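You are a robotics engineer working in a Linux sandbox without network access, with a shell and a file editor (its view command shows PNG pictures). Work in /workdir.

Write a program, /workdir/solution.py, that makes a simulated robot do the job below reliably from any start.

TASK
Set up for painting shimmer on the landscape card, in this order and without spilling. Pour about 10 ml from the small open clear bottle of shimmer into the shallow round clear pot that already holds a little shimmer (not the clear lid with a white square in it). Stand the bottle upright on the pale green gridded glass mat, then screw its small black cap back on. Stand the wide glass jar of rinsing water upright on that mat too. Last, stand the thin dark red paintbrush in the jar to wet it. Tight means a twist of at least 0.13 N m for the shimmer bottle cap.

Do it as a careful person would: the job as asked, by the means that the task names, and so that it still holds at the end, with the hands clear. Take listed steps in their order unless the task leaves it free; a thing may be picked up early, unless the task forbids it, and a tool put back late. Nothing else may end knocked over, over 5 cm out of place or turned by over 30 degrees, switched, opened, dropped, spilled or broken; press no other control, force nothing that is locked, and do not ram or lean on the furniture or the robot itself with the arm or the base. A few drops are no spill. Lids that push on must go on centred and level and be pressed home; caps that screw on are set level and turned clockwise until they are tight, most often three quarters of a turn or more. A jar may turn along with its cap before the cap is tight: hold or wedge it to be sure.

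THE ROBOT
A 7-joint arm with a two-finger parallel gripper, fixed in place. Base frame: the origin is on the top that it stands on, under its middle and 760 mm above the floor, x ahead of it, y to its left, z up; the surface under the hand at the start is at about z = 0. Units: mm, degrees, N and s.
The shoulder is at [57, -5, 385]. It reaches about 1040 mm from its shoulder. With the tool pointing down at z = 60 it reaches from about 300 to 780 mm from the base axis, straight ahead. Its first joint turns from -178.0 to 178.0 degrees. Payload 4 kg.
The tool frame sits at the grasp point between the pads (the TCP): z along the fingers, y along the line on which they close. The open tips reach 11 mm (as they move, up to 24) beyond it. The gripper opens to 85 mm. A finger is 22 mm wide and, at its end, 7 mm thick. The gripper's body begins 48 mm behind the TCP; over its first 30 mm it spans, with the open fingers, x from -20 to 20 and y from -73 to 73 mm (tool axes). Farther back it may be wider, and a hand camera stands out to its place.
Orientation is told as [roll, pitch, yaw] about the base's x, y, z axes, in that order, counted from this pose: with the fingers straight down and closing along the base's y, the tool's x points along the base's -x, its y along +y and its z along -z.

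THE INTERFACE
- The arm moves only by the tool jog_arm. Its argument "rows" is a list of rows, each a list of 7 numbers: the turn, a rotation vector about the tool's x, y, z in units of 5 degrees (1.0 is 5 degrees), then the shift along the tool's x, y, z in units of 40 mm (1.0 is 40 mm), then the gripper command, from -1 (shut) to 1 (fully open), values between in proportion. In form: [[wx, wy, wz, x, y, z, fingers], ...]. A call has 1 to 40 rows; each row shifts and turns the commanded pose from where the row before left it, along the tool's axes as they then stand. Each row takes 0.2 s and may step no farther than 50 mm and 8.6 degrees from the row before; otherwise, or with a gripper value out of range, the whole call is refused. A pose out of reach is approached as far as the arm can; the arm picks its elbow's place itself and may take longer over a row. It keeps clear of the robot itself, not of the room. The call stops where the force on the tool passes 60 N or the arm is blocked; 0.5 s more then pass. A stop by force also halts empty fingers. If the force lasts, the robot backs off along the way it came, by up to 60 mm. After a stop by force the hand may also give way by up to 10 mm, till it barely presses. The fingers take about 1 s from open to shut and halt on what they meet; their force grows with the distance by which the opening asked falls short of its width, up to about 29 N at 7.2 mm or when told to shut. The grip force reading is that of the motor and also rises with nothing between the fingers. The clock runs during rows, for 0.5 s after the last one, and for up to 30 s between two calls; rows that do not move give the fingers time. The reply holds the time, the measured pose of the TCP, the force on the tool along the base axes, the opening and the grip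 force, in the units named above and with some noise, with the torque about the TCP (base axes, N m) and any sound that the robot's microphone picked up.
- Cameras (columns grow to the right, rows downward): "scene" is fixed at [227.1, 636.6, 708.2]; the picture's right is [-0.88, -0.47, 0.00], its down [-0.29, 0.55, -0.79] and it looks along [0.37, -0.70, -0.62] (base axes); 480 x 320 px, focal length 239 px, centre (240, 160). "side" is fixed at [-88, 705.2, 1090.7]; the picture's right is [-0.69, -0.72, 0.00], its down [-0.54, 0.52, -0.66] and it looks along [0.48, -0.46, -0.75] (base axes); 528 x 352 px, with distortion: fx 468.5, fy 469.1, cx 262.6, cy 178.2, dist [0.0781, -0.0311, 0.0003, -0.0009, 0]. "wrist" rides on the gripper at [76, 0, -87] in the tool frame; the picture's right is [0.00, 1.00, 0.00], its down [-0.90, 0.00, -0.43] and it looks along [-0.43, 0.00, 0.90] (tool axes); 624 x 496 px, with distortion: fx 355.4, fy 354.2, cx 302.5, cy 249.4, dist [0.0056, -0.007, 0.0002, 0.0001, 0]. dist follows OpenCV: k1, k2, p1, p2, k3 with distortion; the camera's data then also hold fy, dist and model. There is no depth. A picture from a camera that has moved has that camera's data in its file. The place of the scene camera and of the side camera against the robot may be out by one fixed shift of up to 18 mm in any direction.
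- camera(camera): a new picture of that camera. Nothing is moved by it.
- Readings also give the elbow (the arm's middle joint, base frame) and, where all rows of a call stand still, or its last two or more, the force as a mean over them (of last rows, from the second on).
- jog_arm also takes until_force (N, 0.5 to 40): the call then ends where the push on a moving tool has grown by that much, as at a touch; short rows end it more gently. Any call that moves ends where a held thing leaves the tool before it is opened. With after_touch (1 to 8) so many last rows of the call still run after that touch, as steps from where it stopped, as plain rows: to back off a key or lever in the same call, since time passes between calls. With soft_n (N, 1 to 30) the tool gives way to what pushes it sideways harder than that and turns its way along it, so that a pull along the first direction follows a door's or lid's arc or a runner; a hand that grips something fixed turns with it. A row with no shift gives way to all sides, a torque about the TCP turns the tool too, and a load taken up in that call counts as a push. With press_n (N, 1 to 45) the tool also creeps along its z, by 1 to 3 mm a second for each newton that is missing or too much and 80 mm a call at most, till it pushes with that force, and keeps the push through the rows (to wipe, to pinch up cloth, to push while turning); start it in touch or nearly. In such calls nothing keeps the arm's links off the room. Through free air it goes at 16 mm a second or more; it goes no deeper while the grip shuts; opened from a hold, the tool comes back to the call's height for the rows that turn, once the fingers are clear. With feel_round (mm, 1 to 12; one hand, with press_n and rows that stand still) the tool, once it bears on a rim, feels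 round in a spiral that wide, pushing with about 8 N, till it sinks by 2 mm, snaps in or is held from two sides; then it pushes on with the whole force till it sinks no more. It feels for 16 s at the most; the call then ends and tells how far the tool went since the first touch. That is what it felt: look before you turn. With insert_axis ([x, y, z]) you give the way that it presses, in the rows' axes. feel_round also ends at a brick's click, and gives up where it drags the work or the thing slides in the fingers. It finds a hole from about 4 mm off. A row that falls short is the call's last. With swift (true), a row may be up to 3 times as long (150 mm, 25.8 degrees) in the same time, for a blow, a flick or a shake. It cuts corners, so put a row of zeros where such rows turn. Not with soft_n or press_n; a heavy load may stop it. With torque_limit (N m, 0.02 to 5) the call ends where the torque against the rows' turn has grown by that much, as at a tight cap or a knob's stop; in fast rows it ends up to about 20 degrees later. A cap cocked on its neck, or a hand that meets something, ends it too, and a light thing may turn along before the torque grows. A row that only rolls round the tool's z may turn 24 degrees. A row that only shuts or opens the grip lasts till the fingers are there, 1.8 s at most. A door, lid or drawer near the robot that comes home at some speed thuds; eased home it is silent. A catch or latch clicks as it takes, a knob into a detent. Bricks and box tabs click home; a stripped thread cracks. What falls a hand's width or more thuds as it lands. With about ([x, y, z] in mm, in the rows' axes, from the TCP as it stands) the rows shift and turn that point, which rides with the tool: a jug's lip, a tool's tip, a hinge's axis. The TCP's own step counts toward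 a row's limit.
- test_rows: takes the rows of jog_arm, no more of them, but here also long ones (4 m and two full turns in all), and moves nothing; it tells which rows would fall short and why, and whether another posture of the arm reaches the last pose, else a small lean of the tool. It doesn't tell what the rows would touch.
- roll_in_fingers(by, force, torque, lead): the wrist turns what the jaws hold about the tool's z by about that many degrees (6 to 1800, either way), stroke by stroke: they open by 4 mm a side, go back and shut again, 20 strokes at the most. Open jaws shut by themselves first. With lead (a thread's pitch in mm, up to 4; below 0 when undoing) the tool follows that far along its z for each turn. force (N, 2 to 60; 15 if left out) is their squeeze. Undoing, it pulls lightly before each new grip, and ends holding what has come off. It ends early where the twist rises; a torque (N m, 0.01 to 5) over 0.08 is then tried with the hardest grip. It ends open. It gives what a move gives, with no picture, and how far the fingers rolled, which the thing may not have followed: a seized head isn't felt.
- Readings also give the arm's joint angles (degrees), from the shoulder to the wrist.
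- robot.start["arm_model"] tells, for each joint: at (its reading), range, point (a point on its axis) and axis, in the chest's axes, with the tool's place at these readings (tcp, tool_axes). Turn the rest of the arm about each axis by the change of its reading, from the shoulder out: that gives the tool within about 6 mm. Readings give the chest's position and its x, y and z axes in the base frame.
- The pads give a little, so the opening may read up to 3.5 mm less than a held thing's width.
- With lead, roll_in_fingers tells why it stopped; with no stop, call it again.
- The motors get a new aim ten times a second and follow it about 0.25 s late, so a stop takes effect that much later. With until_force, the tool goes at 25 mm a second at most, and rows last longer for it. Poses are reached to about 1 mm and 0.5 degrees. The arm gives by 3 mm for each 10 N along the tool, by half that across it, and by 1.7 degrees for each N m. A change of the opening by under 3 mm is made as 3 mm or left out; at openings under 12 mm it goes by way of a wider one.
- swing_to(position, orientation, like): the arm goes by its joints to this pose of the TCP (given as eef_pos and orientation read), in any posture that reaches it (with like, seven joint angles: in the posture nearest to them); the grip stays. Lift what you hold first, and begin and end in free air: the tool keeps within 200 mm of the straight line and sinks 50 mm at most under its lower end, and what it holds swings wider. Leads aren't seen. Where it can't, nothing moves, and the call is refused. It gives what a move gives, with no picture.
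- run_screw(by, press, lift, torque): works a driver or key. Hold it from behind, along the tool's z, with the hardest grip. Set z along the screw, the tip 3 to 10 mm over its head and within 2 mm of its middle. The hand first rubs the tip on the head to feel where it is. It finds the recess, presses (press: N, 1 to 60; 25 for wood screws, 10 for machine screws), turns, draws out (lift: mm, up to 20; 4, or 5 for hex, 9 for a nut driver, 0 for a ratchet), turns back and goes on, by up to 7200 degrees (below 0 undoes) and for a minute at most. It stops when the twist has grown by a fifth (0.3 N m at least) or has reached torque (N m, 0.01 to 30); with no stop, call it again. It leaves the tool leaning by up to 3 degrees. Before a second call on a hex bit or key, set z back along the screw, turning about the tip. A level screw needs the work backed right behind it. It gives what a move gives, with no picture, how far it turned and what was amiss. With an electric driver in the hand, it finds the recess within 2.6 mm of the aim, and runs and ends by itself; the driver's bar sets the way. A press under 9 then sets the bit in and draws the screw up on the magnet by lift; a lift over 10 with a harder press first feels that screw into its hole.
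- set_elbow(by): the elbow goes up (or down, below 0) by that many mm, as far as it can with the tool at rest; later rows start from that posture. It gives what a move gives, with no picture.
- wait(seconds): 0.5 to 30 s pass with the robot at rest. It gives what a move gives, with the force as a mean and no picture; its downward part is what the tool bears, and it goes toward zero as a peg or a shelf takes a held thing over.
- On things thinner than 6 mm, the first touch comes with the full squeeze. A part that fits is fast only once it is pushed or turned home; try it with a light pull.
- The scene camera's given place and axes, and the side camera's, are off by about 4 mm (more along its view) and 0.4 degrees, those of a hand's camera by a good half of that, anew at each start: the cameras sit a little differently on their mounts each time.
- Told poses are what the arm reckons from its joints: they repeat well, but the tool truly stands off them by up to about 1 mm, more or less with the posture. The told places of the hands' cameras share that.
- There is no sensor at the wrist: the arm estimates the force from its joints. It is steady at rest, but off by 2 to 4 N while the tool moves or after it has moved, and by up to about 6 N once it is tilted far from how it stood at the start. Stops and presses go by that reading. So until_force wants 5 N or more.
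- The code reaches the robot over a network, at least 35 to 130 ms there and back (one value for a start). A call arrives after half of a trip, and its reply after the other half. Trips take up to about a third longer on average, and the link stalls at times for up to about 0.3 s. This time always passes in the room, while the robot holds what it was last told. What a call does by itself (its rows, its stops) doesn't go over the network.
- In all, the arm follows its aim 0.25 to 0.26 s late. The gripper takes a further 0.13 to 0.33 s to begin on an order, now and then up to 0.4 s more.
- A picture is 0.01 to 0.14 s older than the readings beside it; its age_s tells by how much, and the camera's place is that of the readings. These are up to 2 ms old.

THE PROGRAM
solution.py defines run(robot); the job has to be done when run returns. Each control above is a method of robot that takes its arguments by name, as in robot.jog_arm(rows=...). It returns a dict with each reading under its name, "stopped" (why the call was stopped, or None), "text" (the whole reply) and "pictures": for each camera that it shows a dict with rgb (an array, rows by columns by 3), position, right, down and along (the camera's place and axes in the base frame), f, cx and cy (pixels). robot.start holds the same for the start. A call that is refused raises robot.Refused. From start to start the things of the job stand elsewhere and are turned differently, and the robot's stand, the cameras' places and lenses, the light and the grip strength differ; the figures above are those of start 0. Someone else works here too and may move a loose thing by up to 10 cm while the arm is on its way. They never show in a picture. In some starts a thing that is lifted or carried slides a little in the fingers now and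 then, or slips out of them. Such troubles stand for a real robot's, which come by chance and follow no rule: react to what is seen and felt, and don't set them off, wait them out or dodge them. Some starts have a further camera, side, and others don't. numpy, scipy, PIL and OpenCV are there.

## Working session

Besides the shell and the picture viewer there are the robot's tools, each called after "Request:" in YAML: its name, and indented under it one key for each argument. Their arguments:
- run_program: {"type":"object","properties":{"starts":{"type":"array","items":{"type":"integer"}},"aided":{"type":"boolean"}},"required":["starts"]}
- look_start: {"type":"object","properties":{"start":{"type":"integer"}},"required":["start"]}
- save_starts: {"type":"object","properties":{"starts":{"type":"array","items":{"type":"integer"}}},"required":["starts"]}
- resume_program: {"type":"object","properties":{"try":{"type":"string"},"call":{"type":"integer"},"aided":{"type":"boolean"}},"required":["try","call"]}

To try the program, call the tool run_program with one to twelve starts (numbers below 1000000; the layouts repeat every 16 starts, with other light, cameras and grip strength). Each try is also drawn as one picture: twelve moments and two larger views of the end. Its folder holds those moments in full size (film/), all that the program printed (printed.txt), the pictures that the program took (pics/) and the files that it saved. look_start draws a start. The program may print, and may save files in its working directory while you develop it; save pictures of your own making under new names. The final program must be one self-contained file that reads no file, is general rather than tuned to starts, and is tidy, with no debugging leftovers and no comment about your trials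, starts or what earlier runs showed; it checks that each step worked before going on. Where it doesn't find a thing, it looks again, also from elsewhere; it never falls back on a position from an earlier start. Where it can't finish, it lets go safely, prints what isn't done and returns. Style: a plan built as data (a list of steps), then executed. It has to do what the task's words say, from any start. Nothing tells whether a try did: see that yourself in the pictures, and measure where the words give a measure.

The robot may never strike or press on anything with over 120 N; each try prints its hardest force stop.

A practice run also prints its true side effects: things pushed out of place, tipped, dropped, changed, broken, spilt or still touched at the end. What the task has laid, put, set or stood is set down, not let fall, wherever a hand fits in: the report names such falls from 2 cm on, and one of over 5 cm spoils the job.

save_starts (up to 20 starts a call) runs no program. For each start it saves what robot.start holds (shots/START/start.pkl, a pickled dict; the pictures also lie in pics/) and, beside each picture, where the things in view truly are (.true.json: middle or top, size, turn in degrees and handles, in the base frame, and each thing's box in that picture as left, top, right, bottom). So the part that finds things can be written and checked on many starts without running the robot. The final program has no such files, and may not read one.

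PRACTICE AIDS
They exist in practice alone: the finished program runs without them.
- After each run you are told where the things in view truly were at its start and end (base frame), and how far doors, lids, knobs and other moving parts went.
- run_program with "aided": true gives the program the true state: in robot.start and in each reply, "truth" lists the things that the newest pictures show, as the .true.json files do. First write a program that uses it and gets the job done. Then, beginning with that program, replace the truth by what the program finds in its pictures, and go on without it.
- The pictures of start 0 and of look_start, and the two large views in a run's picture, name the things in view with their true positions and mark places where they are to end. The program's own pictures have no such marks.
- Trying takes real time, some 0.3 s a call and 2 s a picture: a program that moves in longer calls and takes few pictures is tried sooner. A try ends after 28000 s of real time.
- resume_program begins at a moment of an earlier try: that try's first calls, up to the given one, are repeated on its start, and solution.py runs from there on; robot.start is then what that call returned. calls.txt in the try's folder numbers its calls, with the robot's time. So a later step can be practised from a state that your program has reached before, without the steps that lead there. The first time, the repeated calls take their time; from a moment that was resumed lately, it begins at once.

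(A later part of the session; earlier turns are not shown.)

```bash
cd /workdir && cat src/0_head.py src/a_geometry.py; cat runs/032_start124/log.txt | cut -c1-200 | head -120
```

```text
import contextlib
import functools
import itertools
from dataclasses import dataclass

import cv2
import numpy as np
from scipy import ndimage, optimize
from scipy.spatial.transform import Rotation


# ---------------------------------------------------------------- geometry

UP = np.array([0.0, 0.0, 1.0])
FINGERS_DOWN = np.diag([-1.0, 1.0, -1.0])


class Trouble(Exception):
    """A step cannot be finished."""


class Setback(Trouble):
    """Something went amiss that a fresh attempt at the step may mend."""


def unit(v):
    return v / np.linalg.norm(v, axis=-1, keepdims=True)


def turn(vector):
    """Rotation matrix of a rotation vector in degrees."""
    return Rotation.from_rotvec(vector, degrees=True).as_matrix()


def along(heading):
    """Level unit vector(s) of a heading in degrees."""
    a = np.radians(heading)
    return np.stack([np.cos(a), np.sin(a), np.zeros_like(a)], -1)


def heading_of(v):
    return np.degrees(np.arctan2(v[1], v[0]))


def wrap(angle):
    return (angle + 180.0) % 360.0 - 180.0


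def at_height(point, z):
    return np.array([point[0], point[1], z], float)


def apart(a, b):
    """Level distance between points."""
    return np.linalg.norm(np.asarray(a)[..., :2] - np.asarray(b)[..., :2], axis=-1)


def frame(origin, axes=np.eye(3)):
    pose = np.eye(4)
    pose[:3, :3], pose[:3, 3] = axes, origin
    return pose


def shifted(pose, shift):
    return frame(pose[:3, 3] + shift, pose[:3, :3])


def backed(pose, distance):
    """The pose drawn back along the fingers."""
    return shifted(pose, -distance * pose[:3, 2])


def raised(pose, z):
    """The pose lifted to at least this height."""
    return shifted(pose, max(0.0, z - pose[2, 3]) * UP)


def placed(pose, points):
    return np.asarray(points) @ pose[:3, :3].T + pose[:3, 3]


def hand_pose(point, heading, lean=0.0):
    """Fingers lean from straight down towards the heading; the camera is on the heading's side."""
    ahead, a = along(heading), np.radians(lean)
    z = ahead * np.sin(a) - UP * np.cos(a)
    x = ahead * np.cos(a) + UP * np.sin(a)
    return frame(point, np.column_stack([x, np.cross(z, x), z]))


def change(start, stop):
    """The shift, and the rotation vector in degrees, from one pose to another."""
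    spin = Rotation.from_matrix(stop[:3, :3] @ start[:3, :3].T).as_rotvec(degrees=True)
    return np.array([stop[:3, 3] - start[:3, 3], spin])


def between(start, stop, parts):
    """The pose(s) so far along from one pose to another."""
    shift, spin = change(start, stop)
    parts = np.asarray(parts)[..., None]
    poses = np.zeros(parts.shape[:-1] + (4, 4)) + np.eye(4)
    poses[..., :3, :3], poses[..., :3, 3] = turn(parts * spin) @ start[:3, :3], start[:3, 3] + parts * shift
    return poses


def route(start, stops, step=40.0, swivel=8.0):
    """Evenly spaced poses from start (left out) through the stops."""
    legs = []
    for begin, end in zip([start, *stops], stops):
        distance, angle = np.linalg.norm(change(begin, end), axis=1)
        count = max(1, int(np.ceil(max(distance / step, angle / swivel))))
        legs.append(between(begin, end, np.arange(1, count + 1) / count))
    return np.concatenate(legs)


def fingertip(gap):
    """How far the tips reach beyond the TCP at this opening."""
    return float(np.interp(gap, [0, 20, 37, 60, 72, 85], [24, 24, 22.5, 19, 16, 11]))


def hand_boxes(gap):
    """The hand as boxes (x, y and z ranges) in the tool frame; the first four are the fingers."""
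    tip, half = fingertip(gap), gap / 2
    boxes = [[(-11, 11), sorted((s * half, s * (half + 13))), (tip - 38, tip)] for s in (-1, 1)]
    boxes += [[(-16, 16), sorted((s * half, s * (half + 31))), (tip - 62, tip - 38)] for s in (-1, 1)]
    wide = 61 + 0.15 * gap
    return np.array(boxes + [
        [(-20, 20), (-wide, wide), (-100, -48)],
        [(-36, 36), (-36, 36), (-320, -100)],
        [(-57, -33), (-17, 17), (-123, -85)],
        [(36, 98), (-15, 15), (-125, -84)],
        [(35, 81), (-48, 48), (-169, -139)],
    ], float)


@functools.lru_cache(maxsize=None)
def hand_points(gap):
    """Points on the surface of the hand, in the tool frame."""
    points = []
    for box in hand_boxes(gap):
        spacing = 7 if box[2, 1] > -80 else 16
        ticks = [np.linspace(lo, hi, int((hi - lo) // spacing) + 2) for lo, hi in box]
        grid = np.stack(np.meshgrid(*ticks), -1).reshape(-1, 3)
        points.append(grid[((grid == box[:, 0]) | (grid == box[:, 1])).any(1)])
    return np.concatenate(points)


# ---------------------------------------------------------------- the arm

JOINT_STIFFNESS, LINK_RADIUS, CEILING = 1e6, 55.0, 510.0
MAST_BEARING = 112.0


class Chain:
    """Kinematics for many postures at once. Like the arm, it follows a path with the least joint motion."""

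    def __init__(self, start):
        model = start["arm_model"]
        chest = frame(start["chest position"], np.array(start["chest axes"]).T)
        self.zero = np.array(model["at"])
        self.limits = np.array(model["range"])
        self.limits[0, 1] = MAST_BEARING
        self.points = placed(chest, model["point"])
        self.axes = unit(np.array(model["axis"]) @ chest[:3, :3].T)
        self.tool = chest @ frame(model["tcp"], np.array(model["tool_axes"]).T)
        self.foot = at_height(self.points[0], 0.0)
        self.lane = None

    def headroom(self, points):
        """Room above these points. Off the lane that leads from the robot to its work, a lamp may hang low."""
        if self.lane is None:
            return np.full(points.shape[:-1], np.inf)
        nearest = self.foot + np.clip((points - self.foot) @ self.lane / (self.lane @ self.lane), 0, 1)[..., None] * self.lane
        return CEILING + 2 * np.maximum(380 - apart(points, nearest), 0) - points[..., 2]

    def forward(self, q):
        """Tool axes, TCP, and each joint's point and axis."""
        angles = np.radians(q - self.zero)
        spin, shift = np.tile(np.eye(3), (len(q), 1, 1)), np.zeros((len(q), 3))
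        points, axes = [], []
        for point, axis, a in zip(self.points, self.axes, angles.T[:, :, None, None]):
            points.append(spin @ point + shift)
            axes.append(spin @ axis)
            cross = np.cross(np.eye(3), axis)
            spin = spin @ (np.eye(3) + np.sin(a) * cross + (1 - np.cos(a)) * (cross @ cross))
            shift = points[-1] - spin @ point
        return spin @ self.tool[:3, :3], spin @ self.tool[:3, 3] + shift, np.stack(points, 1), np.stack(axes, 1)

    def step(self, q, goal):
        """One Newton step towards the goal: new postures, the miss before it in mm, and the joints' points."""
        spin, tcp, points, axes = self.forward(q)
        twist = Rotation.from_matrix(goal[:3, :3] @ spin.transpose(0, 2, 1)).as_rotvec()
        error = np.hstack([goal[:3, 3] - tcp, 300 * twist])
        jac = np.concatenate([np.cross(axes, tcp[:, None] - points), 300 * axes], 2)
        move = jac @ np.linalg.solve(jac.transpose(0, 2, 1) @ jac + 25 * np.eye(6), error[..., None])
        move = np.degrees(move[..., 0])
        move *= np.minimum(1, 30 / (np.abs(move).max(1, keepdims=True) + 1e-9))
        return q + move, np.linalg.norm(error, axis=1), points

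    def give(self, q):
        """The shift and the rotation vector (degrees) by which the tool yields to a newton from below."""
        _, tcp, points, axes = self.forward(q[None])
        levers = np.cross(axes[0], tcp[0] - points[0])
        angles = levers[:, 2] / JOINT_STIFFNESS
        return np.array([angles @ levers, np.degrees(angles @ axes[0])])

    def room(self, q, points):
        """Degrees to spare before a joint's end, the robot's mast, a singular posture, or a forearm too low or high."""
        ends = (np.minimum(q - self.limits[:, 0], self.limits[:, 1] - q) * [1, 1, 1, 2.5, 1, 1, 1]).min(1)
        mast = np.minimum(MAST_BEARING - heading_of((points[:, 5] - self.foot).T), q[:, 1] - np.interp(q[:, 0], [60, 88], [2, 11]))
        forearm = np.linspace(points[:, 3], points[:, 5], 4)
        height = np.minimum(points[:, 3, 2] - 230, self.headroom(forearm).min(0) - LINK_RADIUS + 30)
        return np.min([ends, mast, np.abs(q[:, 5]) - 12, q[:, 3] - 10, height / 4], 0)

    def postures(self, pose):
        """Postures that reach the pose, with the elbow swung to either side and the wrist either way round."""
        bearing = heading_of(pose[:3, 3] - self.foot)
        q = np.array([[bearing + 0.42 * swing, 35 + 0.3 * abs(swing), swing, 85, 0, 60, 0]
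                      for swing in np.arange(-105.0, 106.0, 15.0)])
        spin, _, _, axes = self.forward(q)
        forearm, want = -axes[:, 4], pose[:3, 2]
        hinge = np.cross(forearm, want)
        q[:, 4] += np.degrees(np.arctan2((np.cross(axes[:, 5], hinge) * axes[:, 4]).sum(1), (axes[:, 5] * hinge).sum(1)))
        q[:, 5] = np.degrees(np.arccos(np.clip(forearm @ want, -1, 1)))
        spin, _, _, axes = self.forward(q)
        q[:, 6] += np.degrees(np.arctan2((np.cross(spin[:, :, 0], pose[:3, 0]) * axes[:, 6]).sum(1), spin[:, :, 0] @ pose[:3, 0]))
        for _ in range(14):
            q, miss, _ = self.step(q, pose)
        q = q[miss < 1]
        return wrap(np.vstack([q, q * [1, 1, 1, 1, 1, -1, 1] + [0, 0, 0, 0, 180, 0, 180]]))

    def follow(self, q, path, need=0.0):
        """Where each posture ends up along the path, and the least room that it has on the way."""
        q, room = np.array(q, float), np.full(len(q), np.inf)
        for goal in path:
            live = room > need
            if not live.any():
                break
            near, _, _ = self.step(q[live], goal)
            near, miss, points = self.step(near, goal)
            smooth = (miss < 15) & (np.abs(near - q[live]).max(1) < 30)
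            room[live] = np.minimum(room[live], np.where(smooth, self.room(near, points), -90))
            q[live] = near
        return q, room


class Arm:
    """The robot's controls, in terms of tool poses in the base frame. Rows count from `aim`, the commanded pose."""

    def __init__(self, robot):
        self.robot = robot
        self.reading = robot.start
        self.chain = Chain(robot.start)
        self.opening = robot.start["finger_gap"]
        self.aim, self.bearing_down = self.pose, 0.0

    @property
    def pose(self):
        axes = Rotation.from_euler("xyz", self.reading["orientation"], degrees=True).as_matrix()
        return frame(self.reading["eef_pos"], axes @ FINGERS_DOWN)

    @property
    def joints(self):
        return np.array(self.reading["joint angles"])

    @property
    def gap(self):
        return self.reading["finger_gap"]

    @property
    def fingers(self):
        return float(np.clip(self.opening / 42.5 - 1, -1, 1))

    def rows(self, path):
        rows, last = [], self.aim
        for pose in path:
            shift, spin = change(last, pose) @ last[:3, :3]
            rows.append([*(spin / 5).tolist(), *(shift / 40).tolist(), self.fingers])
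            last = pose
        return rows

    def manages(self, stops):
        """Whether the robot itself reckons that it gets through these poses."""
        return "fall short" not in self.robot.test_rows(rows=self.rows(route(self.aim, stops, 200, 45)))["text"]

    def jog(self, path, **options):
        """Runs a path; gives the reason if it was stopped."""
        for first in range(0, len(path), 40):
            part = path[first:first + 40]
            self.reading = self.robot.jog_arm(rows=self.rows(part), **options)
            arrived = not self.reading["stopped"] and self.off(part[-1])[0] < 4 and self.off(part[-1])[1] < 3
            self.aim = between(part[-1], self.pose, 0.25) if arrived else self.pose
            if not arrived:
                break
        return self.reading["stopped"]

    def off(self, pose):
        """Distance and angle from the tool to a pose."""
        return np.linalg.norm(change(self.pose, pose), axis=1)

    def move(self, *stops, step=40.0, swivel=8.0):
        """Moves through free air and checks that the tool arrived."""
        stopped = self.jog(route(self.aim, stops, step, swivel))
        distance, angle = self.off(stops[-1])
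        if stopped or distance > 6 or angle > 4:
            raise Setback(f"the arm did not get through ({stopped or 'out of reach'})")

    def feel(self, pose, step=3.0):
        """Goes slowly towards a pose; tells whether it met something on the way."""
        return bool(self.jog(route(self.aim, [pose], step), until_force=6))

    def press(self, force, twist=0.0, rate=6.0):
        """Bears down with a force, making up for the arm's sideways give, and then twists clockwise."""
        shift, spin = (self.bearing_down - force) * self.chain.give(self.joints) * [1, 1, 0] @ self.pose[:3, :3]
        fingers, strokes = self.fingers, int(np.ceil(twist / rate))
        rows = 2 * [[*(spin / 10).tolist(), *(shift / 80).tolist(), fingers]] + 4 * [[0, 0, 0, 0, 0, 0, fingers]]
        rows += strokes * [[0, 0, twist / max(strokes, 1) / 5, 0, 0, 0, fingers]]
        self.reading = self.robot.jog_arm(rows=rows, press_n=force)
        self.aim, self.bearing_down = self.pose, force

    def ease(self):
        """Takes the weight off after a press."""
        self.press(1)
        self.bearing_down = 0.0

    def wind_up(self):
        """Turns the hand anticlockwise as far as the wrist allows."""
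        spare = self.chain.limits[6, 1] - 8 - self.joints[6]
        self.move(*(self.aim @ frame(np.zeros(3), turn(-spare * part * UP)) for part in (1 / 3, 2 / 3, 1)))

    def swing(self, pose, posture):
        """Changes to another posture; tells whether the robot found a way."""
        angles = Rotation.from_matrix(pose[:3, :3] @ FINGERS_DOWN).as_euler("xyz", degrees=True)
        try:
            self.reading = self.robot.swing_to(position=pose[:3, 3].tolist(), orientation=angles.tolist(),
                                               like=posture.tolist())
        except self.robot.Refused:
            return False
        arrived = not self.reading["stopped"] and self.off(pose)[0] < 4
        self.aim = between(pose, self.pose, 0.5) if arrived else self.pose
        return arrived

    def grip(self, opening):
        self.opening = opening
        self.jog([self.aim])

    def wait(self, seconds):
        self.reading = self.robot.wait(seconds=seconds)
#1 jog_arm  9 t 3.0 [276.3, 312.1, 250.0] [-0.1, 0.0, 0.0] F [0.4, 0.7, 1.2] M [-0.15, 0.08, 0.14] gap 85.0 0.1 q [24, 28, -43, 111, 24, 50, 100]
#2 swing_to  0 t 6.5 [306.3, 288.7, 252.9] [-0.1, -7.0, -54.8] F [0.0, 1.6, 2.0] M [-0.19, 0.05, 0.18] gap 85.0 0.0 q [30, 27, -34, 110, 26, 54, 47]
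#4 jog_arm  5 t 8.2 [305.9, 437.4, 304.1] [0.0, -7.5, -54.9] F [-0.2, 0.7, 1.1] M [-0.13, 0.0, 0.12] gap 85.0 0.0 q [46, 38, -33, 79, 26, 75, 43]
#5 camera wrist s:views
#7 jog_arm  16 t 12.3 [335.8, 396.9, 210.3] [0.0, -2.2, 55.1] F [-0.9, 0.9, 1.9] M [-0.09, -0.06, 0.28] gap 85.0 0.0 q [21, 50, -59, 96, 49, 61, 139]
#8 camera wrist s:views
#10 jog_arm  12 t 15.5 [483.9, 355.8, 266.8] [-0.2, 32.6, -14.7] F [-0.5, 2.1, -0.5] M [-0.31, -0.03, 0.23] gap 85.0 0.1 q [14, 66, -51, 44, 17, 99, 118]
#11 camera wrist s:views
#13 jog_arm  22 t 20.7 [87.8, 351.6, 364.2] [-0.1, -15.0, -169.8] F [0.8, -0.6, 1.7] M [0.11, 0.05, 0.17] gap 85.0 0.1 q [53, 15, -26, 101, -8, 71, -65]
#14 camera wrist s:views
#16 jog_arm  8 t 23.2 [129.6, 539.8, 364.0] [0.3, -15.3, 145.0] F [-1.2, 0.9, 2.6] M [-0.19, -0.3, 0.11] gap 85.0 0.1 q [66, 31, -14, 76, -8, 69, -110]
#17 camera wrist s:views
#19 jog_arm  8 t 25.6 [291.8, 641.6, 365.4] [0.1, -15.3, 99.8] F [-0.2, 0.6, 3.2] M [-0.28, -0.02, 0.1] gap 85.0 0.0 q [67, 45, 2, 48, -10, 74, -144]
#20 camera wrist s:views
#21 jog_arm  8 t 28.2 [262.8, 393.2, 261.2] [0.0, -15.4, 99.9] F [-0.1, 1.7, 1.6] M [-0.28, 0.02, 0.05] gap 85.0 0.2 q [52, 22, -4, 112, -16, 36, -124]
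#22 swing_to  0 t 35.7 [323.6, 379.1, 261.1] [-0.1, -15.3, 55.4] F [-1.4, 1.9, 3.9] M [-0.43, -0.12, 0.19] gap 85.0 0.1 q [28, 26, -37, 112, -150, -35, -28]
#24 jog_arm  9 t 38.4 [478.7, 601.6, 365.4] [-0.1, -15.2, 55.0] F [1.2, 0.2, 3.0] M [-0.08, 0.22, 0.1] gap 85.0 0.1 q [47, 57, -36, 30, -148, -83, -10]
#25 camera wrist s:views
#27 jog_arm  8 t 40.8 [582.4, 439.0, 365.0] [0.0, -15.5, 10.2] F [0.8, 2.0, 1.7] M [-0.28, 0.28, 0.08] gap 85.0 0.0 q [34, 48, -26, 48, -150, -77, -44]
#28 camera wrist s:views
#30 jog_arm  8 t 43.2 [541.4, 251.6, 365.2] [0.1, -15.3, -35.2] F [0.4, 0.9, 1.3] M [-0.05, 0.16, 0.14] gap 85.0 0.1 q [27, 31, -15, 76, -156, -72, -82]
#31 camera wrist s:views
#33 jog_arm  8 t 45.7 [379.4, 148.5, 365.1] [-0.1, -15.2, -80.0] F [-0.8, 0.7, 0.7] M [-0.12, -0.02, 0.23] gap 85.0 0.1 q [30, 14, -8, 101, -164, -74, -124]
#34 camera wrist s:views
  SPOT bottle 600 ok [1.07, 0.54] [-0.4 -0.1]
  SPOT cap 600 ok [0.77, 0.22] [0.6 0.6]
  SPOT pot 600 ok [0.7, 0.33] [-1.1 -0.1]
  SPOT jar 600 ok [0.88, 0.21] [-0.6  0.9]
  SPOT paintbrush 600 ok  [1.4 0.6]
#36 jog_arm  15 t 60.3 [382.1, 609.6, 168.5] [-0.3, -25.3, 17.3] F [-1.2, 3.2, 3.0] M [-0.4, 0.06, 0.03] gap 85.0 0.0 q [60, 58, -23, 69, -127, -52, -86]
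#37 camera wrist pour/bottle:close_views
#39 jog_arm  15 t 64.2 [451.0, 580.2, 169.4] [0.0, -25.5, 117.3] F [0.5, 0.4, 0.0] M [-0.06, 0.1, 0.11] gap 85.0 0.0 q [23, 84, -87, 55, -113, -72, 42]
#40 camera wrist pour/bottle:close_views
  SPOT bottle 30 ok [0.91] [0.4 0.1]
  NOTE level 39.18 poured 0.0
#42 jog_arm  17 t 69.1 [471.0, 473.7, 196.2] [-0.1, -5.3, 5.2] F [0.3, 3.3, 1.2] M [-0.52, -0.01, 0.15] gap 85.0 0.0 q [27, 66, -62, 65, -119, -77, -78]
#43 camera wrist pour/pot:close_views
  SPOT pot 30 ok [0.87, 0.07] [0.4 0.4]
  PLAN shimmer bottle 2 s
#44 jog_arm  7 t 74.3 [306.6, 314.7, 251.5] [-0.1, -5.3, 5.2] F [-2.0, 1.5, 2.4] M [-0.26, -0.12, 0.15] gap 85.0 0.1 q [9, 44, -75, 111, -126, -66, -100]
#45 swing_to  0 t 88.4 [115.7, 508.5, 382.2] [-0.1, 55.1, -50.9] F [2.2, 2.8, 3.0] M [-0.51, -0.05, 0.65] gap 85.0 0.1 q [52, 21, -4, 112, 109, -55, -58]
#47 jog_arm  14 t 91.9 [477.4, 567.0, 77.9] [0.3, 55.2, -50.6] F [1.2, 4.5, 4.3] M [-0.97, -0.15, 0.53] gap 85.0 0.0 q [34, 85, 6, 37, 117, -79, -59]
#48 camera wrist pour:reach_for
  SPOT bottle 8 ok [1.13] [ 0.6 -0.1]
#49 jog_arm  1 t 93.2 [476.9, 567.2, 76.2] [0.1, 55.0, -50.5] F [0.7, 2.0, 3.7] M [-0.65, -0.13, 0.32] gap 65.1 0.1 q [34, 85, 6, 37, 117, -79, -59] mean force: [0.73, 2.26, 3.55]
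#50 jog_arm  2 t 94.2 [445.2, 604.4, 42.1] [0.1, 55.0, -50.5] F [0.4, 2.5, 2.1] M [-0.48, -0.04, 0.33] gap 65.1 0.1 q [38, 88, 6, 35, 115, -75, -59]
#51 jog_arm {'until_force': 10} 5 t 95.8 [431.9, 620.4, 27.3] [0.1, 54.9, -50.5] F [-0.3, 1.9, 4.4] M [-0.7, -0.44, 0.25] gap 65.1 0.0 q [40, 90, 6, 34, 115, -74, -60]
#52 jog_arm  1 t 97.4 [432.4, 620.2, 27.7] [0.2, 55.0, -50.5] F [-0.2, 2.1, 4.7] M [-0.72, -0.42, 0.27] gap 36.3 42.7 q [40, 90, 6, 34, 115, -74, -60] mean force: [-0.25, 2.17, 4.57]
#53 camera wrist pour:pour
  HELD shimmer bottle [-0.1 -0.1 -0.1] 0 0
#55 jog_arm  5 t 100.0 [432.1, 620.9, 57.9] [0.1, 54.9, -50.5] F [-0.5, 1.5, 1.8] M [-0.44, -0.27, 0.23] gap 36.3 42.7 q [40, 86, 6, 37, 115, -74, -60]
#56 jog_arm  40 t 108.6 [377.3, 493.3, 57.0] [1.0, 55.1, 178.3] F [-1.3, 2.0, 1.6] M [-0.13, 0.27, 0.06] gap 36.3 42.7 q [73, 72, -16, 88, -90, -69, 25]
#57 jog_arm  4 t 110.0 [377.5, 490.7, 59.7] [0.0, 55.0, 169.3] F [-1.1, 2.6, 0.1] M [-0.16, 0.23, -0.02] gap 36.3 43.0 q [73, 74, -17, 81, -98, -73, 28]
#58 jog_arm  1 t 110.8 [377.5, 490.5, 59.6] [0.0, 55.0, 169.4] F [-1.1, 2.6, 0.1] M [-0.16, 0.23, -0.01] gap 36.3 42.9 q [73, 74, -17, 81, -98, -73, 28]
#59 camera wrist pour:bring
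  HELD shimmer bottle [ 0.5 -0.4  0.5] 0 0
  NOTE bring shimmer pot 0.66
  SPOT pot 20 ok [0.47] [0.4 0.4]
#60 camera wrist pour:check_grip
  HELD shimmer bottle [ 0.5 -0.4  0.5] 0 0
  NOTE neck (array([ 0.5,  0. , -1. ]), np.float32(0.50644565), np.float32(0.4081604))
#61 jog_arm  15 t 114.9 [410.8, 484.3, 56.0] [0.1, 5.1, 169.6] F [0.7, 1.4, 1.8] M [-0.26, 0.19, 0.11] gap 36.3 42.3 q [36, 70, -44, 74, -122, -58, 77]
#62 camera wrist pour:check_grip
  HELD shimmer bottle [0.8 0.4 0.1] 50 50
  NOTE neck (array([ 0.5,  0. , -1. ]), np.float32(0.5392942), np.float32(0.4364656))
#63 jog_arm  6 t 117.2 [413.4, 483.6, 53.8] [-0.2, -15.4, 169.6] F [1.5, 0.4, 2.3] M [-0.13, 0.12, 0.14] gap 36.3 42.5 q [27, 80, -56, 59, -135, -69, 99]
#64 jog_arm  21 t 122.0 [413.4, 483.6, 54.7] [0.3, -27.5, 169.3] F [1.6, -0.3, 2.0] M [-0.07, 0.07, 0.16] gap 36.3 43.0 q [27, 86, -60, 45, -142, -80, 109]
  NOTE tilt 82.72 82.5
#65 wait {'seconds': 10.0} 0 t 132.6 [413.4, 483.5, 54.8] [0.3, -27.5, 169.3] F [1.5, -0.2, 2.0] M [-0.09, 0.07, 0.16] gap 36.3 43.2 q [27, 86, -60, 45, -142, -80, 109] mean force: [1.46, -0.29, 2.0]
#66 jog_arm  24 t 138.2 [376.8, 490.2, 59.3] [0.4, 54.9, 169.5] F [-2.1, 3.0, 2.0] M [-0.16, 0.27, -0.13] gap 36.3 42.5 q [73, 74, -17, 81, -98, -73, 28]
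#68 jog_arm  1 t 139.3 [377.0, 490.2, 63.0] [0.3, 54.9, 169.5] F [-1.1, 2.0, 2.1] M [-0.14, 0.33, -0.04] gap 36.3 42.6 q [73, 73, -17, 81, -98, -73, 28]
#69 jog_arm  6 t 141.1 [358.3, 518.8, 62.1] [0.4, 54.9, 169.6] F [-1.1, 1.8, 1.5] M [-0.06, 0.25, 0.06] gap 36.3 42.6 q [76, 75, -18, 74, -100, -75, 32] mean force: [-1.17, 2.07, 1.4]
#70 jog_arm {'until_force': 6} 15 t 144.3 [358.4, 519.6, 32.6] [0.3, 54.9, 169.5] F [-2.2, 0.0, 2.2] M [0.0, 0.25, 0.32] gap 36.3 42.8 q [76, 79, -17, 72, -100, -74, 31] stopped in row 13: the force o
#71 jog_arm  1 t 145.7 [358.6, 518.7, 32.4] [0.3, 54.9, 169.5] F [-2.2, 0.4, 1.5] M [-0.01, 0.26, 0.29] gap 65.1 0.1 q [76, 79, -17, 72, -100, -74, 31] mean force: [-2.19, 0.35, 1.68]
#72 jog_arm  6 t 147.5 [289.8, 531.6, 81.4] [0.3, 54.9, 169.5] F [-2.2, 1.8, 0.3] M [-0.17, -0.03, 0.07] gap 65.1 0.0 q [81, 74, -20, 73, -104, -81, 32]
#73 jog_arm  1 t 148.9 [289.9, 531.7, 80.5] [0.3, 54.9, 169.5] F [-2.5, 1.7, 0.7] M [-0.17, -0.01, 0.1] gap 85.0 0.1 q [81, 74, -20, 73, -104, -81, 32] mean force: [-2.46, 1.74, 0.6]
#75 jog_arm  25 t 154.6 [314.2, 513.8, 174.2] [0.0, -25.2, 5.2] F [-1.5, 0.2, 2.2] M [-0.02, -0.04, 0.23] gap 85.0 0.1 q [72, 46, -8, 91, -136, -44, -104]
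#76 camera wrist pour/bottle:close_views
#77 jog_arm  7 t 157.0 [408.1, 324.5, 280.1] [0.1, -25.2, 5.3] F [1.0, 0.6, 3.1] M [-0.09, 0.33, 0.14] gap 85.0 0.1 q [47, 22, -11, 112, -139, -37, -83]
#78 swing_to  0 t 162.7 [242.3, 439.9, 280.0] [-0.1, -25.3, 105.2] F [-0.9, 0.9, 2.7] M [-0.34, -0.1, 0.09] gap 85.0 0.1 q [64, 21, 11, 113, -41, 37, -97]
#80 jog_arm  6 t 164.6 [374.8, 472.7, 174.5] [-0.1, -25.3, 105.2] F [-0.8, 1.8, 2.9] M [-0.47, -0.13, 0.14] gap 85.0 0.0 q [49, 43, 8, 97, -48, 38, -81]
#81 camera wrist pour/bottle:close_views
  SPOT bottle 30 ok [0.94, 0.5] [0.1 0.3]
  NOTE level 30.06 poured 8.47
  PLAN shimmer bottle 1 s
#82 jog_arm  6 t 167.8 [243.0, 439.9, 279.6] [-0.2, -25.3, 105.2] F [1.2, 1.8, 1.4] M [-0.43, 0.14, 0.34] gap 85.0 0.1 q [63, 21, 11, 113, -41, 37, -97]
#83 swing_to  0 t 177.1 [441.5, 505.3, 382.0] [-0.2, 55.0, -130.5] F [-0.5, 3.0, 3.7] M [-0.7, 0.32, -0.01] gap 85.0 0.0 q [20, 30, -50, 111, -65, -28, 73]
#85 jog_arm  10 t 179.8 [315.8, 462.2, 81.7] [0.0, 55.0, -130.3] F [0.7, 0.4, 3.5] M [-0.37, 0.28, 0.3] gap 85.0 0.1 q [40, 78, -39, 132, -21, -88, 33]
#86 camera wrist pour:reach_for
  SPOT bottle 8 ok [0.89] [0.1 0.3]
#87 jog_arm  1 t 181.3 [315.9, 462.5, 81.3] [-0.1, 55.0, -130.3] F [0.6, 0.5, 3.7] M [-0.35, 0.31, 0.28] gap 65.1 0.0 q [40, 78, -39, 132, -21, -87, 33] mean force: [0.64, 0.43, 3.68]
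#88 jog_arm  2 t 182.5 [347.8, 499.8, 47.0] [0.0, 54.9, -130.3] F [-1.2, 2.8, 2.8] M [-0.4, 0.18, -0.1] gap 65.1 0.0 q [40, 80, -36, 121, -18, -78, 35]
#89 jog_arm {'until_force': 10} 5 t 184.1 [361.0, 515.7, 32.5] [-0.1, 54.9, -130.3] F [-1.1, 4.5, 3.4] M [-0.64, 0.21, -0.24] gap 65.1 0.1 q [39, 81, -36, 117, -17, -75, 37]
#90 jog_arm  1 t 185.9 [361.3, 515.7, 33.0] [-0.1, 55.0, -130.4] F [-1.5, 4.3, 3.7] M [-0.65, 0.2, -0.28] gap 36.3 42.7 q [39, 81, -36, 117, -17, -75, 37] mean force: [-1.4, 4.38, 3.56]
#91 camera wrist pour:pour
  HELD shimmer bottle [-0.2 -0.2 -0.3] 0 0
#93 jog_arm  6 t 188.3 [361.2, 515.8, 63.8] [-0.1, 55.0, -130.4] F [0.3, 3.4, 0.3] M [-0.36, 0.21, -0.04] gap 36.3 42.7 q [39, 77, -37, 119, -20, -74, 37]
#94 jog_arm  19 t 192.7 [377.5, 490.0, 63.2] [0.1, 55.0, 169.5] F [-0.4, 3.2, 2.5] M [-0.17, 0.58, -0.08] gap 36.3 43.0 q [57, 85, -52, 81, -72, -100, 30] mean force: [-0.62, 3.15, 2.48]
#95 jog_arm  1 t 193.5 [377.4, 490.3, 60.5] [0.1, 55.0, 169.5] F [-0.4, 3.1, 2.4] M [-0.14, 0.56, -0.06] gap 36.3 43.1 q [57, 86, -51, 80, -72, -100, 30]
#96 camera wrist pour:bring
  HELD shimmer bottle [ 0.1 -0.1 -0.7] 0 0
  NOTE bring shimmer pot 0.46
  SPOT pot 20 MISS [0.33] [0.4 0.4]
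#97 camera wrist pour:check_grip
  HELD shimmer bottle [ 0.1 -0.1 -0.7] 0 0
  NOTE neck (array([0., 0., 0.]), np.float32(0.575331), np.float32(0.42916158))
#98 jog_arm  15 t 197.8 [411.9, 483.1, 55.3] [0.0, 5.1, 169.4] F [0.5, 0.7, 1.8] M [-0.06, 0.08, 0.13] gap 36.3 42.4 q [27, 86, -76, 74, -94, -80, 69]
#99 camera wrist pour:check_grip
  HELD shimmer bottle [-0.7 -0.4 -0.4] 50 50
  NOTE neck (array([0., 0., 0.]), np.float32(0.55685115), np.float32(0.4021938))
#100 jog_arm  8 t 200.5 [413.2, 484.0, 54.0] [-0.1, -20.9, 169.4] F [2.3, 1.7, 1.5] M [-0.34, 0.32, 0.2] gap 36.3 42.5 q [24, 93, -86, 53, -111, -86, 94]
#101 jog_arm  13 t 203.7 [413.4, 483.0, 54.4] [0.1, -28.0, 169.1] F [0.6, 1.9, 0.9] M [-0.39, -0.03, 0.24] gap 36.3 43.0 q [24, 96, -88, 45, -115, -90, 101]
  NOTE tilt 83.36 83.0
#102 wait {'seconds': 10.0} 0 t 214.3 [413.6, 483.0, 54.5] [0.1, -28.0, 169.1] F [0.6, 1.8, 0.9] M [-0.37, -0.04, 0.23] gap 36.3 42.7 q [24, 96, -88, 45, -115, -90, 101] mean force: [0.67, 1.87, 0.97]
#103 jog_arm  24 t 219.8 [377.9, 489.8, 60.1] [-0.3, 55.2, 169.0] F [-0.1, 1.8, 2.7] M [-0.05, 0.43, 0.18] gap 36.3 43.2 q [57, 85, -50, 80, -72, -99, 30]
#105 jog_arm  1 t 220.9 [377.6, 489.7, 62.8] [-0.4, 55.1, 169.0] F [-0.6, 2.0, 3.1] M [-0.11, 0.45, 0.14] gap 36.3 42.7 q [57, 85, -51, 81, -73, -99, 30]
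#106 jog_arm  6 t 222.7 [359.2, 519.0, 63.1] [-0.3, 55.1, 169.0] F [-1.6, 2.3, 1.6] M [-0.21, 0.29, 0.04] gap 36.3 42.8 q [61, 86, -51, 74, -74, -99, 33] mean force: [-1.56, 2.5, 1.64]
#107 jog_arm {'until_force': 6} 15 t 225.9 [359.4, 519.8, 32.9] [-0.3, 55.0, 169.1] F [-2.0, 2.3, 3.1] M [-0.12, 0.38, -0.03] gap 36.3 42.0 q [62, 89, -50, 72, -72, -98, 32] stopped in row 13: the for
#108 jog_arm  1 t 227.5 [359.5, 519.1, 33.0] [-0.3, 55.0, 169.0] F [-1.9, 3.1, 2.5] M [-0.18, 0.31, -0.11] gap 64.7 0.0 q [62, 89, -50, 72, -72, -98, 32] mean force: [-1.96, 3.05, 2.63]
#109 jog_arm  6 t 229.3 [290.4, 532.1, 82.2] [-0.5, 55.0, 168.9] F [0.2, 2.7, 2.1] M [-0.18, 0.4, -0.07] gap 64.7 0.1 q [69, 84, -50, 72, -80, -102, 30]
```

```bash
cd /workdir && grep -n -i "cap top\|turned\|not tight\|cap off" runs/032_start124/log.txt runs/032_start124/printed.txt | cut -c1-200; grep -n "cap top" runs/0{29,30,32}_*/log.txt | cut -c1-120; n=$(grep -n "cap top" runs/032_start124/log.txt | head -1 | cut -d: -f1); sed -n "$((n-22)),$((n+8))p" runs/032_start124/log.txt | cut -c1-230
```

```text
runs/032_start124/log.txt:165:  NOTE cap off 0.1
runs/032_start124/log.txt:176:  NOTE cap off -1.1
runs/032_start124/log.txt:186:  NOTE cap top 101.1 0.0
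runs/032_start124/log.txt:191:Setback: the cap is not tight yet.
runs/032_start124/log.txt:198:  NOTE cap off 0.9
runs/032_start124/log.txt:209:  NOTE cap off 0.6
runs/032_start124/log.txt:219:  NOTE cap top 101.3 0.0
runs/032_start124/log.txt:228:  NOTE turned 41.0 0.0
runs/032_start124/log.txt:299:survey #34 56s; pour #116 225s; stand_bottle #116 0s; seat_cap #142 60s; Setback: the cap is not tight yet.; screw_cap #209 150s; stand_jar #237 48s; wet_brush #270 62s
runs/032_start124/printed.txt:1:survey #34 56s; pour #116 225s; stand_bottle #116 0s; seat_cap #142 60s; Setback: the cap is not tight yet.; screw_cap #209 150s; stand_jar #237 48s; wet_brush #270 62s
runs/029_start0/log.txt:201:  NOTE cap top 101.5 11.6
runs/029_start1/log.txt:138:  NOTE cap top 101.7 11.5
runs/029_start13/log.txt:138:  NOTE cap top 101.9 12.3
runs/029_start15/log.txt:137:  NOTE cap top 101.8 12.4
runs/029_start15/log.txt:191:  NOTE cap top 101.7 12.4
runs/029_start2/log.txt:173:  NOTE cap top 101.2 12.4
runs/029_start3/log.txt:138:  NOTE cap top 101.5 12.4
runs/029_start4/log.txt:144:  NOTE cap top 101.9 12.5
runs/029_start5/log.txt:143:  NOTE cap top 101.1 11.5
runs/029_start7/log.txt:137:  NOTE cap top 101.2 12.5
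runs/029_start8/log.txt:142:  NOTE cap top 101.7 12.5
runs/029_start9/log.txt:230:  NOTE cap top 101.6 12.3
runs/029_start9/log.txt:280:  NOTE cap top 101.3 11.5
runs/030_start0/log.txt:141:  NOTE cap top 101.3 0.0
runs/030_start0/log.txt:193:  NOTE cap top 101.2 0.0
runs/030_start0/log.txt:245:  NOTE cap top 100.9 0.0
runs/030_start0/log.txt:297:  NOTE cap top 100.9 0.0
runs/030_start0/log.txt:349:  NOTE cap top 100.9 0.0
runs/030_start0/log.txt:401:  NOTE cap top 101.0 0.0
runs/030_start0/log.txt:453:  NOTE cap top 100.9 0.0
runs/030_start1/log.txt:140:  NOTE cap top 101.1 0.0
runs/030_start1/log.txt:192:  NOTE cap top 101.2 0.0
runs/030_start10/log.txt:141:  NOTE cap top 99.7 0.0
runs/030_start11/log.txt:173:  NOTE cap top 101.1 0.0
runs/030_start11/log.txt:225:  NOTE cap top 100.9 0.0
runs/030_start11/log.txt:277:  NOTE cap top 101.0 0.0
runs/030_start11/log.txt:329:  NOTE cap top 101.0 0.0
runs/030_start11/log.txt:381:  NOTE cap top 100.9 0.0
runs/030_start11/log.txt:433:  NOTE cap top 101.0 0.0
runs/030_start11/log.txt:485:  NOTE cap top 100.9 0.0
runs/030_start12/log.txt:178:  NOTE cap top 101.0 0.0
runs/030_start12/log.txt:230:  NOTE cap top 100.8 0.0
runs/030_start12/log.txt:282:  NOTE cap top 100.8 0.0
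runs/030_start12/log.txt:334:  NOTE cap top 100.8 0.0
runs/030_start12/log.txt:386:  NOTE cap top 101.0 0.0
runs/030_start12/log.txt:438:  NOTE cap top 101.0 0.0
runs/030_start14/log.txt:137:  NOTE cap top 101.0 0.0
runs/030_start14/log.txt:189:  NOTE cap top 100.9 0.0
runs/030_start14/log.txt:241:  NOTE cap top 100.8 0.0
runs/030_start14/log.txt:293:  NOTE cap top 100.9 0.0
runs/030_start14/log.txt:345:  NOTE cap top 100.8 0.0
runs/030_start14/log.txt:397:  NOTE cap top 100.9 0.0
runs/030_start14/log.txt:449:  NOTE cap top 100.8 0.0
runs/030_start15/log.txt:139:  NOTE cap top 101.3 0.0
runs/030_start2/log.txt:139:  NOTE cap top 101.1 0.0
runs/030_start3/log.txt:133:  NOTE cap top 101.2 0.0
runs/030_start6/log.txt:190:  NOTE cap top 101.1 0.0
runs/030_start7/log.txt:130:  NOTE cap top 101.1 0.0
runs/030_start9/log.txt:136:  NOTE cap top 101.0 0.0
runs/032_start112/log.txt:173:  NOTE cap top 101.1 0.0
runs/032_start116/log.txt:181:  NOTE cap top 101.0 0.0
runs/032_start117/log.txt:143:  NOTE cap top 100.6 0.0
runs/032_start120/log.txt:145:  NOTE cap top 101.5 0.0
runs/032_start123/log.txt:135:  NOTE cap top 101.7 0.0
runs/032_start124/log.txt:186:  NOTE cap top 101.1 0.0
runs/032_start124/log.txt:219:  NOTE cap top 101.3 0.0
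  YAW -168.0 192.0
  NOTE cap off 0.1
#147 jog_arm  1 t 307.1 [362.0, 517.3, 96.1] [0.2, -0.1, 15.9] F [0.6, 0.9, 3.7] M [-0.11, 0.17, 0.22] gap 45.2 0.1 q [64, 58, 8, 72, -9, 50, 143]
#148 jog_arm  1 t 308.7 [362.0, 517.3, 96.1] [0.2, -0.1, 15.9] F [0.6, 0.9, 3.8] M [-0.12, 0.18, 0.23] gap 25.7 42.7 q [64, 58, 8, 72, -9, 50, 143] mean force: [0.59, 0.9, 3.73]
#149 jog_arm {'press_n': 12} 31 t 315.5 [362.2, 517.0, 94.5] [0.2, 0.0, -133.8] F [0.8, 3.1, 13.5] M [-0.49, -0.17, 0.18] gap 25.7 43.0 q [78, 62, 37, 73, -39, 58, 12]
#150 jog_arm {'press_n': 12} 31 t 322.3 [361.4, 516.3, 93.2] [0.3, 0.1, 76.3] F [0.6, 1.5, 13.9] M [-0.27, 0.28, 0.22] gap 25.7 42.7 q [86, 70, 58, 73, -60, 68, -128]
#151 jog_arm {'press_n': 1} 6 t 324.1 [361.7, 517.1, 96.5] [0.3, 0.1, 75.8] F [1.0, 0.7, 2.1] M [-0.24, 0.14, 0.25] gap 25.7 42.9 q [85, 70, 59, 73, -59, 69, -128] mean force: [1.26, 0.82, 2.52]
#152 jog_arm  1 t 325.5 [361.8, 516.3, 96.7] [0.3, 0.1, 75.8] F [1.3, 1.2, 1.2] M [-0.29, 0.2, 0.24] gap 45.6 0.0 q [85, 70, 58, 73, -59, 69, -128] mean force: [1.27, 1.09, 1.19]
#153 jog_arm  1 t 326.3 [361.7, 517.0, 96.4] [-0.2, -0.1, 75.7] F [1.3, 1.1, 1.6] M [-0.26, 0.15, 0.21] gap 45.6 0.1 q [86, 70, 59, 73, -59, 68, -128]
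#154 jog_arm  39 t 334.7 [361.8, 516.5, 96.0] [-0.1, -0.3, 11.6] F [0.0, 1.8, 2.2] M [-0.24, 0.04, 0.25] gap 45.6 0.1 q [58, 58, -4, 72, 5, 50, 129]
#155 camera wrist screw_cap:screw_cap
  YAW -174.0 126.0
  NOTE cap off -1.1
#156 jog_arm  1 t 335.6 [362.8, 517.0, 96.8] [0.0, 0.2, 11.5] F [0.8, 1.8, 2.7] M [-0.32, 0.16, 0.21] gap 45.2 0.0 q [57, 58, -4, 71, 5, 51, 129]
#157 jog_arm  1 t 337.0 [362.8, 517.0, 96.7] [-0.1, 0.2, 11.5] F [0.8, 1.7, 2.9] M [-0.32, 0.15, 0.22] gap 25.4 42.8 q [57, 58, -4, 71, 5, 51, 129] mean force: [0.82, 1.68, 2.88]
#158 jog_arm {'press_n': 12} 31 t 343.8 [363.4, 516.9, 95.9] [0.5, 0.1, -138.5] F [1.7, 1.2, 14.1] M [-0.2, -0.05, 0.25] gap 25.4 43.0 q [73, 60, 28, 72, -30, 54, 1]
#159 jog_arm {'press_n': 1} 6 t 345.6 [362.8, 516.9, 99.7] [0.2, -0.3, -138.6] F [-0.1, 2.0, 2.6] M [-0.27, 0.0, 0.13] gap 25.4 42.4 q [73, 60, 28, 72, -29, 55, 1] mean force: [-0.15, 1.91, 3.2]
#160 jog_arm  1 t 346.8 [362.8, 517.0, 99.8] [0.2, -0.3, -138.6] F [0.0, 2.0, 3.0] M [-0.27, 0.01, 0.13] gap 45.2 0.1 q [73, 60, 28, 72, -29, 55, 1] mean force: [-0.06, 2.1, 2.88]
#161 jog_arm  3 t 348.0 [362.7, 516.8, 121.8] [0.2, -0.3, -138.5] F [0.5, 1.4, 2.2] M [-0.14, 0.1, 0.05] gap 45.2 0.0 q [73, 58, 28, 72, -28, 57, 0]
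#162 jog_arm  21 t 352.9 [362.5, 516.6, 121.7] [0.2, 0.1, 28.4] F [-2.1, 2.7, 2.9] M [-0.57, -0.29, 0.14] gap 45.2 0.0 q [53, 57, -13, 71, 13, 54, 140]
#163 jog_arm  1 t 354.4 [362.3, 517.0, 121.8] [-0.2, 0.3, 28.3] F [-2.2, 2.1, 3.1] M [-0.51, -0.29, 0.17] gap 0.0 23.9 q [54, 57, -12, 70, 13, 54, 140] mean force: [-2.21, 2.12, 3.11]
#164 jog_arm {'until_force': 6} 6 t 356.3 [362.8, 517.6, 106.1] [-0.2, 0.2, 28.3] F [-1.3, 1.1, 7.4] M [-0.4, -0.04, 0.24] gap 0.0 33.1 q [54, 58, -12, 70, 13, 53, 140]
  NOTE cap top 101.1 0.0
#165 jog_arm  3 t 357.5 [361.8, 517.4, 113.8] [-0.2, 0.3, 28.3] F [0.4, 1.7, 2.2] M [-0.37, 0.1, 0.19] gap 0.0 24.0 q [54, 58, -13, 71, 13, 54, 140]
#166 jog_arm  1 t 359.1 [361.9, 517.3, 113.7] [-0.2, 0.3, 28.3] F [0.4, 1.7, 2.2] M [-0.37, 0.1, 0.19] gap 45.2 0.1 q [54, 58, -12, 70, 13, 54, 140] mean force: [0.39, 1.71, 2.16]
#167 jog_arm  6 t 361.0 [361.9, 517.7, 198.9] [-0.1, 0.1, 28.3] F [0.3, -0.9, 1.1] M [0.07, 0.03, 0.13] gap 45.2 0.0 q [53, 51, -13, 68, 12, 63, 141]
#168 jog_arm  1 t 362.6 [361.9, 517.7, 198.7] [-0.1, 0.1, 28.3] F [0.4, -0.8, 1.3] M [0.08, 0.05, 0.13] gap 85.0 0.1 q [53, 51, -13, 68, 12, 63, 141] mean force: [0.38, -0.84, 1.28]
Setback: the cap is not tight yet.
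#169 wait {'seconds': 1} 0 t 364.2 [361.9, 517.7, 198.7] [-0.1, 0.1, 28.3] F [0.4, -0.8, 1.3] M [0.08, 0.06, 0.14] gap 85.0 0.0 q [53, 51, -13, 68, 12, 63, 141] mean force: [0.38, -0.85, 1.27]
#170 jog_arm  1 t 366.0 [361.9, 517.7, 198.7] [-0.1, 0.1, 28.3] F [0.4, -0.8, 1.3] M [0.07, 0.05, 0.14] gap 45.2 0.2 q [53, 51, -13, 68, 12, 63, 141] mean force: [0.37, -0.83, 1.27]
#171 jog_arm  7 t 368.0 [362.8, 516.5, 96.3] [-0.1, 0.1, 28.3] F [1.5, 2.4, 1.0] M [-0.47, 0.22, 0.23] gap 45.2 0.1 q [54, 59, -12, 71, 13, 51, 140]
```

```bash
cd /workdir && cat exp2.py | head -60; cat edit.py; cat build.py; cat tmp/stub.py
```

```text
from aided import *
def trial(J,r,dz,reach,soft,side=0):
    arm=J.arm; r.camera(camera='wrist'); t=r.truth['fine red paintbrush']; b=J.brush
    b.foot=at_height(t['centre'],5); b.heading=t['yaw']+180
    hand=b.pose@frame([reach-89,side,0])@hand_pose((24-2.5+3)*UP,0.0)
    if abs(wrap(heading_of(hand[:3,0])-heading_of(arm.aim[:3,0])))>90: hand=hand@frame([0,0,0],turn([0,0,180]))
    arm.move(backed(hand,25)); arm.jog(route(arm.aim,[hand],5),until_force=10); arm.feel(shifted(arm.aim,-7*UP)); z0=arm.pose[2,3]; f0=arm.reading['wrist_force'][2]
    arm.jog([shifted(arm.pose,dz*UP)]*2); z1=arm.pose[2,3]; f1=arm.reading['wrist_force'][2]
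    if soft: arm.grip(8)
    arm.grip(0); g0=arm.gap; f2=arm.reading['wrist_force'][2]; z2=arm.pose[2,3]; here=arm.pose
    arm.jog(route(arm.aim,[shifted(here,20*UP)],6)); g1=arm.gap
    arm.jog(route(arm.aim,[shifted(here,[50,30,20]),shifted(here,20*UP)],12)); g2=arm.gap
    arm.jog(route(arm.aim,[shifted(here,0.5*UP)],6)); arm.grip(22); arm.jog(route(arm.aim,[shifted(here,70*UP)],25))
    return f"dz{dz} r{reach} s{soft} y{side} z {z1-z0:+.1f} {z2-z0:+.1f} F {f1-f0:+.0f} {f2-f0:+.0f} gap {g0} {g1} {g2}"+(' BAD' if min(g0,g1,g2)<3 else '')
def run_exp(robot,variants):
    r=Spy(robot,False); J=Job(r); arm=J.arm
    for c in robot.start['pictures']: r.camera(camera=c)
    if 'fine red paintbrush' not in r.truth: J.survey()
    t=r.truth['fine red paintbrush']; h=t['yaw']+180
    if abs(wrap(h-heading_of(t['centre'])))>90: h+=180
    J.pilot.visit([hand_pose(at_height(t['centre'],150),h)]); arm.grip(22)
    f=open('exp.txt','w')
    for v in variants:
        try: print(trial(J,r,*v),file=f,flush=True)
        except Exception as e: print(v,repr(e),file=f,flush=True); arm.aim=arm.pose; arm.grip(22); arm.jog(route(arm.aim,[raised(arm.aim,100)]))
    print('ok')
def sub(f,a,b,n=1):
    f={'a':'src/a_geometry.py','b':'src/b_shots.py','c':'src/c_desk.py','d':'src/d_pilot.py','e':'src/e_spot.py','f':'src/f_job.py','g':'src/g_steps.py'}.get(f,f)
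    s=open(f).read(); assert s.count(a)==n,(f,a,s.count(a)); open(f,'w').write(s.replace(a,b))
def cut(f,a,b,new):
    "replaces from a up to (not including) b"
    f={'a':'src/a_geometry.py','b':'src/b_shots.py','c':'src/c_desk.py','d':'src/d_pilot.py','e':'src/e_spot.py','f':'src/f_job.py','g':'src/g_steps.py'}.get(f,f)
    s=open(f).read(); assert s.count(a)==1,(f,a,s.count(a)); i=s.index(a); j=s.index(b,i+1) if b else len(s); open(f,'w').write(s[:i]+new+s[j:])
import glob,re
s='\n\n'.join(open(f).read().strip('\n')+'\n' for f in sorted(glob.glob('src/*.py')))
s=s.replace('''
    def note(self, *a):
        pass
''','')
s=''.join(l for l in s.splitlines(True) if 'DEBUG' not in l and 'self.note(' not in l)
s=re.sub(r'\n{4,}','\n\n\n',s)
open('tmp/final.py','w').write(s); compile(s,'final','exec'); print(len(s.splitlines()),'lines; longest',max(map(len,s.splitlines())))
import sys
sys.path.insert(0,'/workdir')
from aided import *
def run(robot): go(robot)
```

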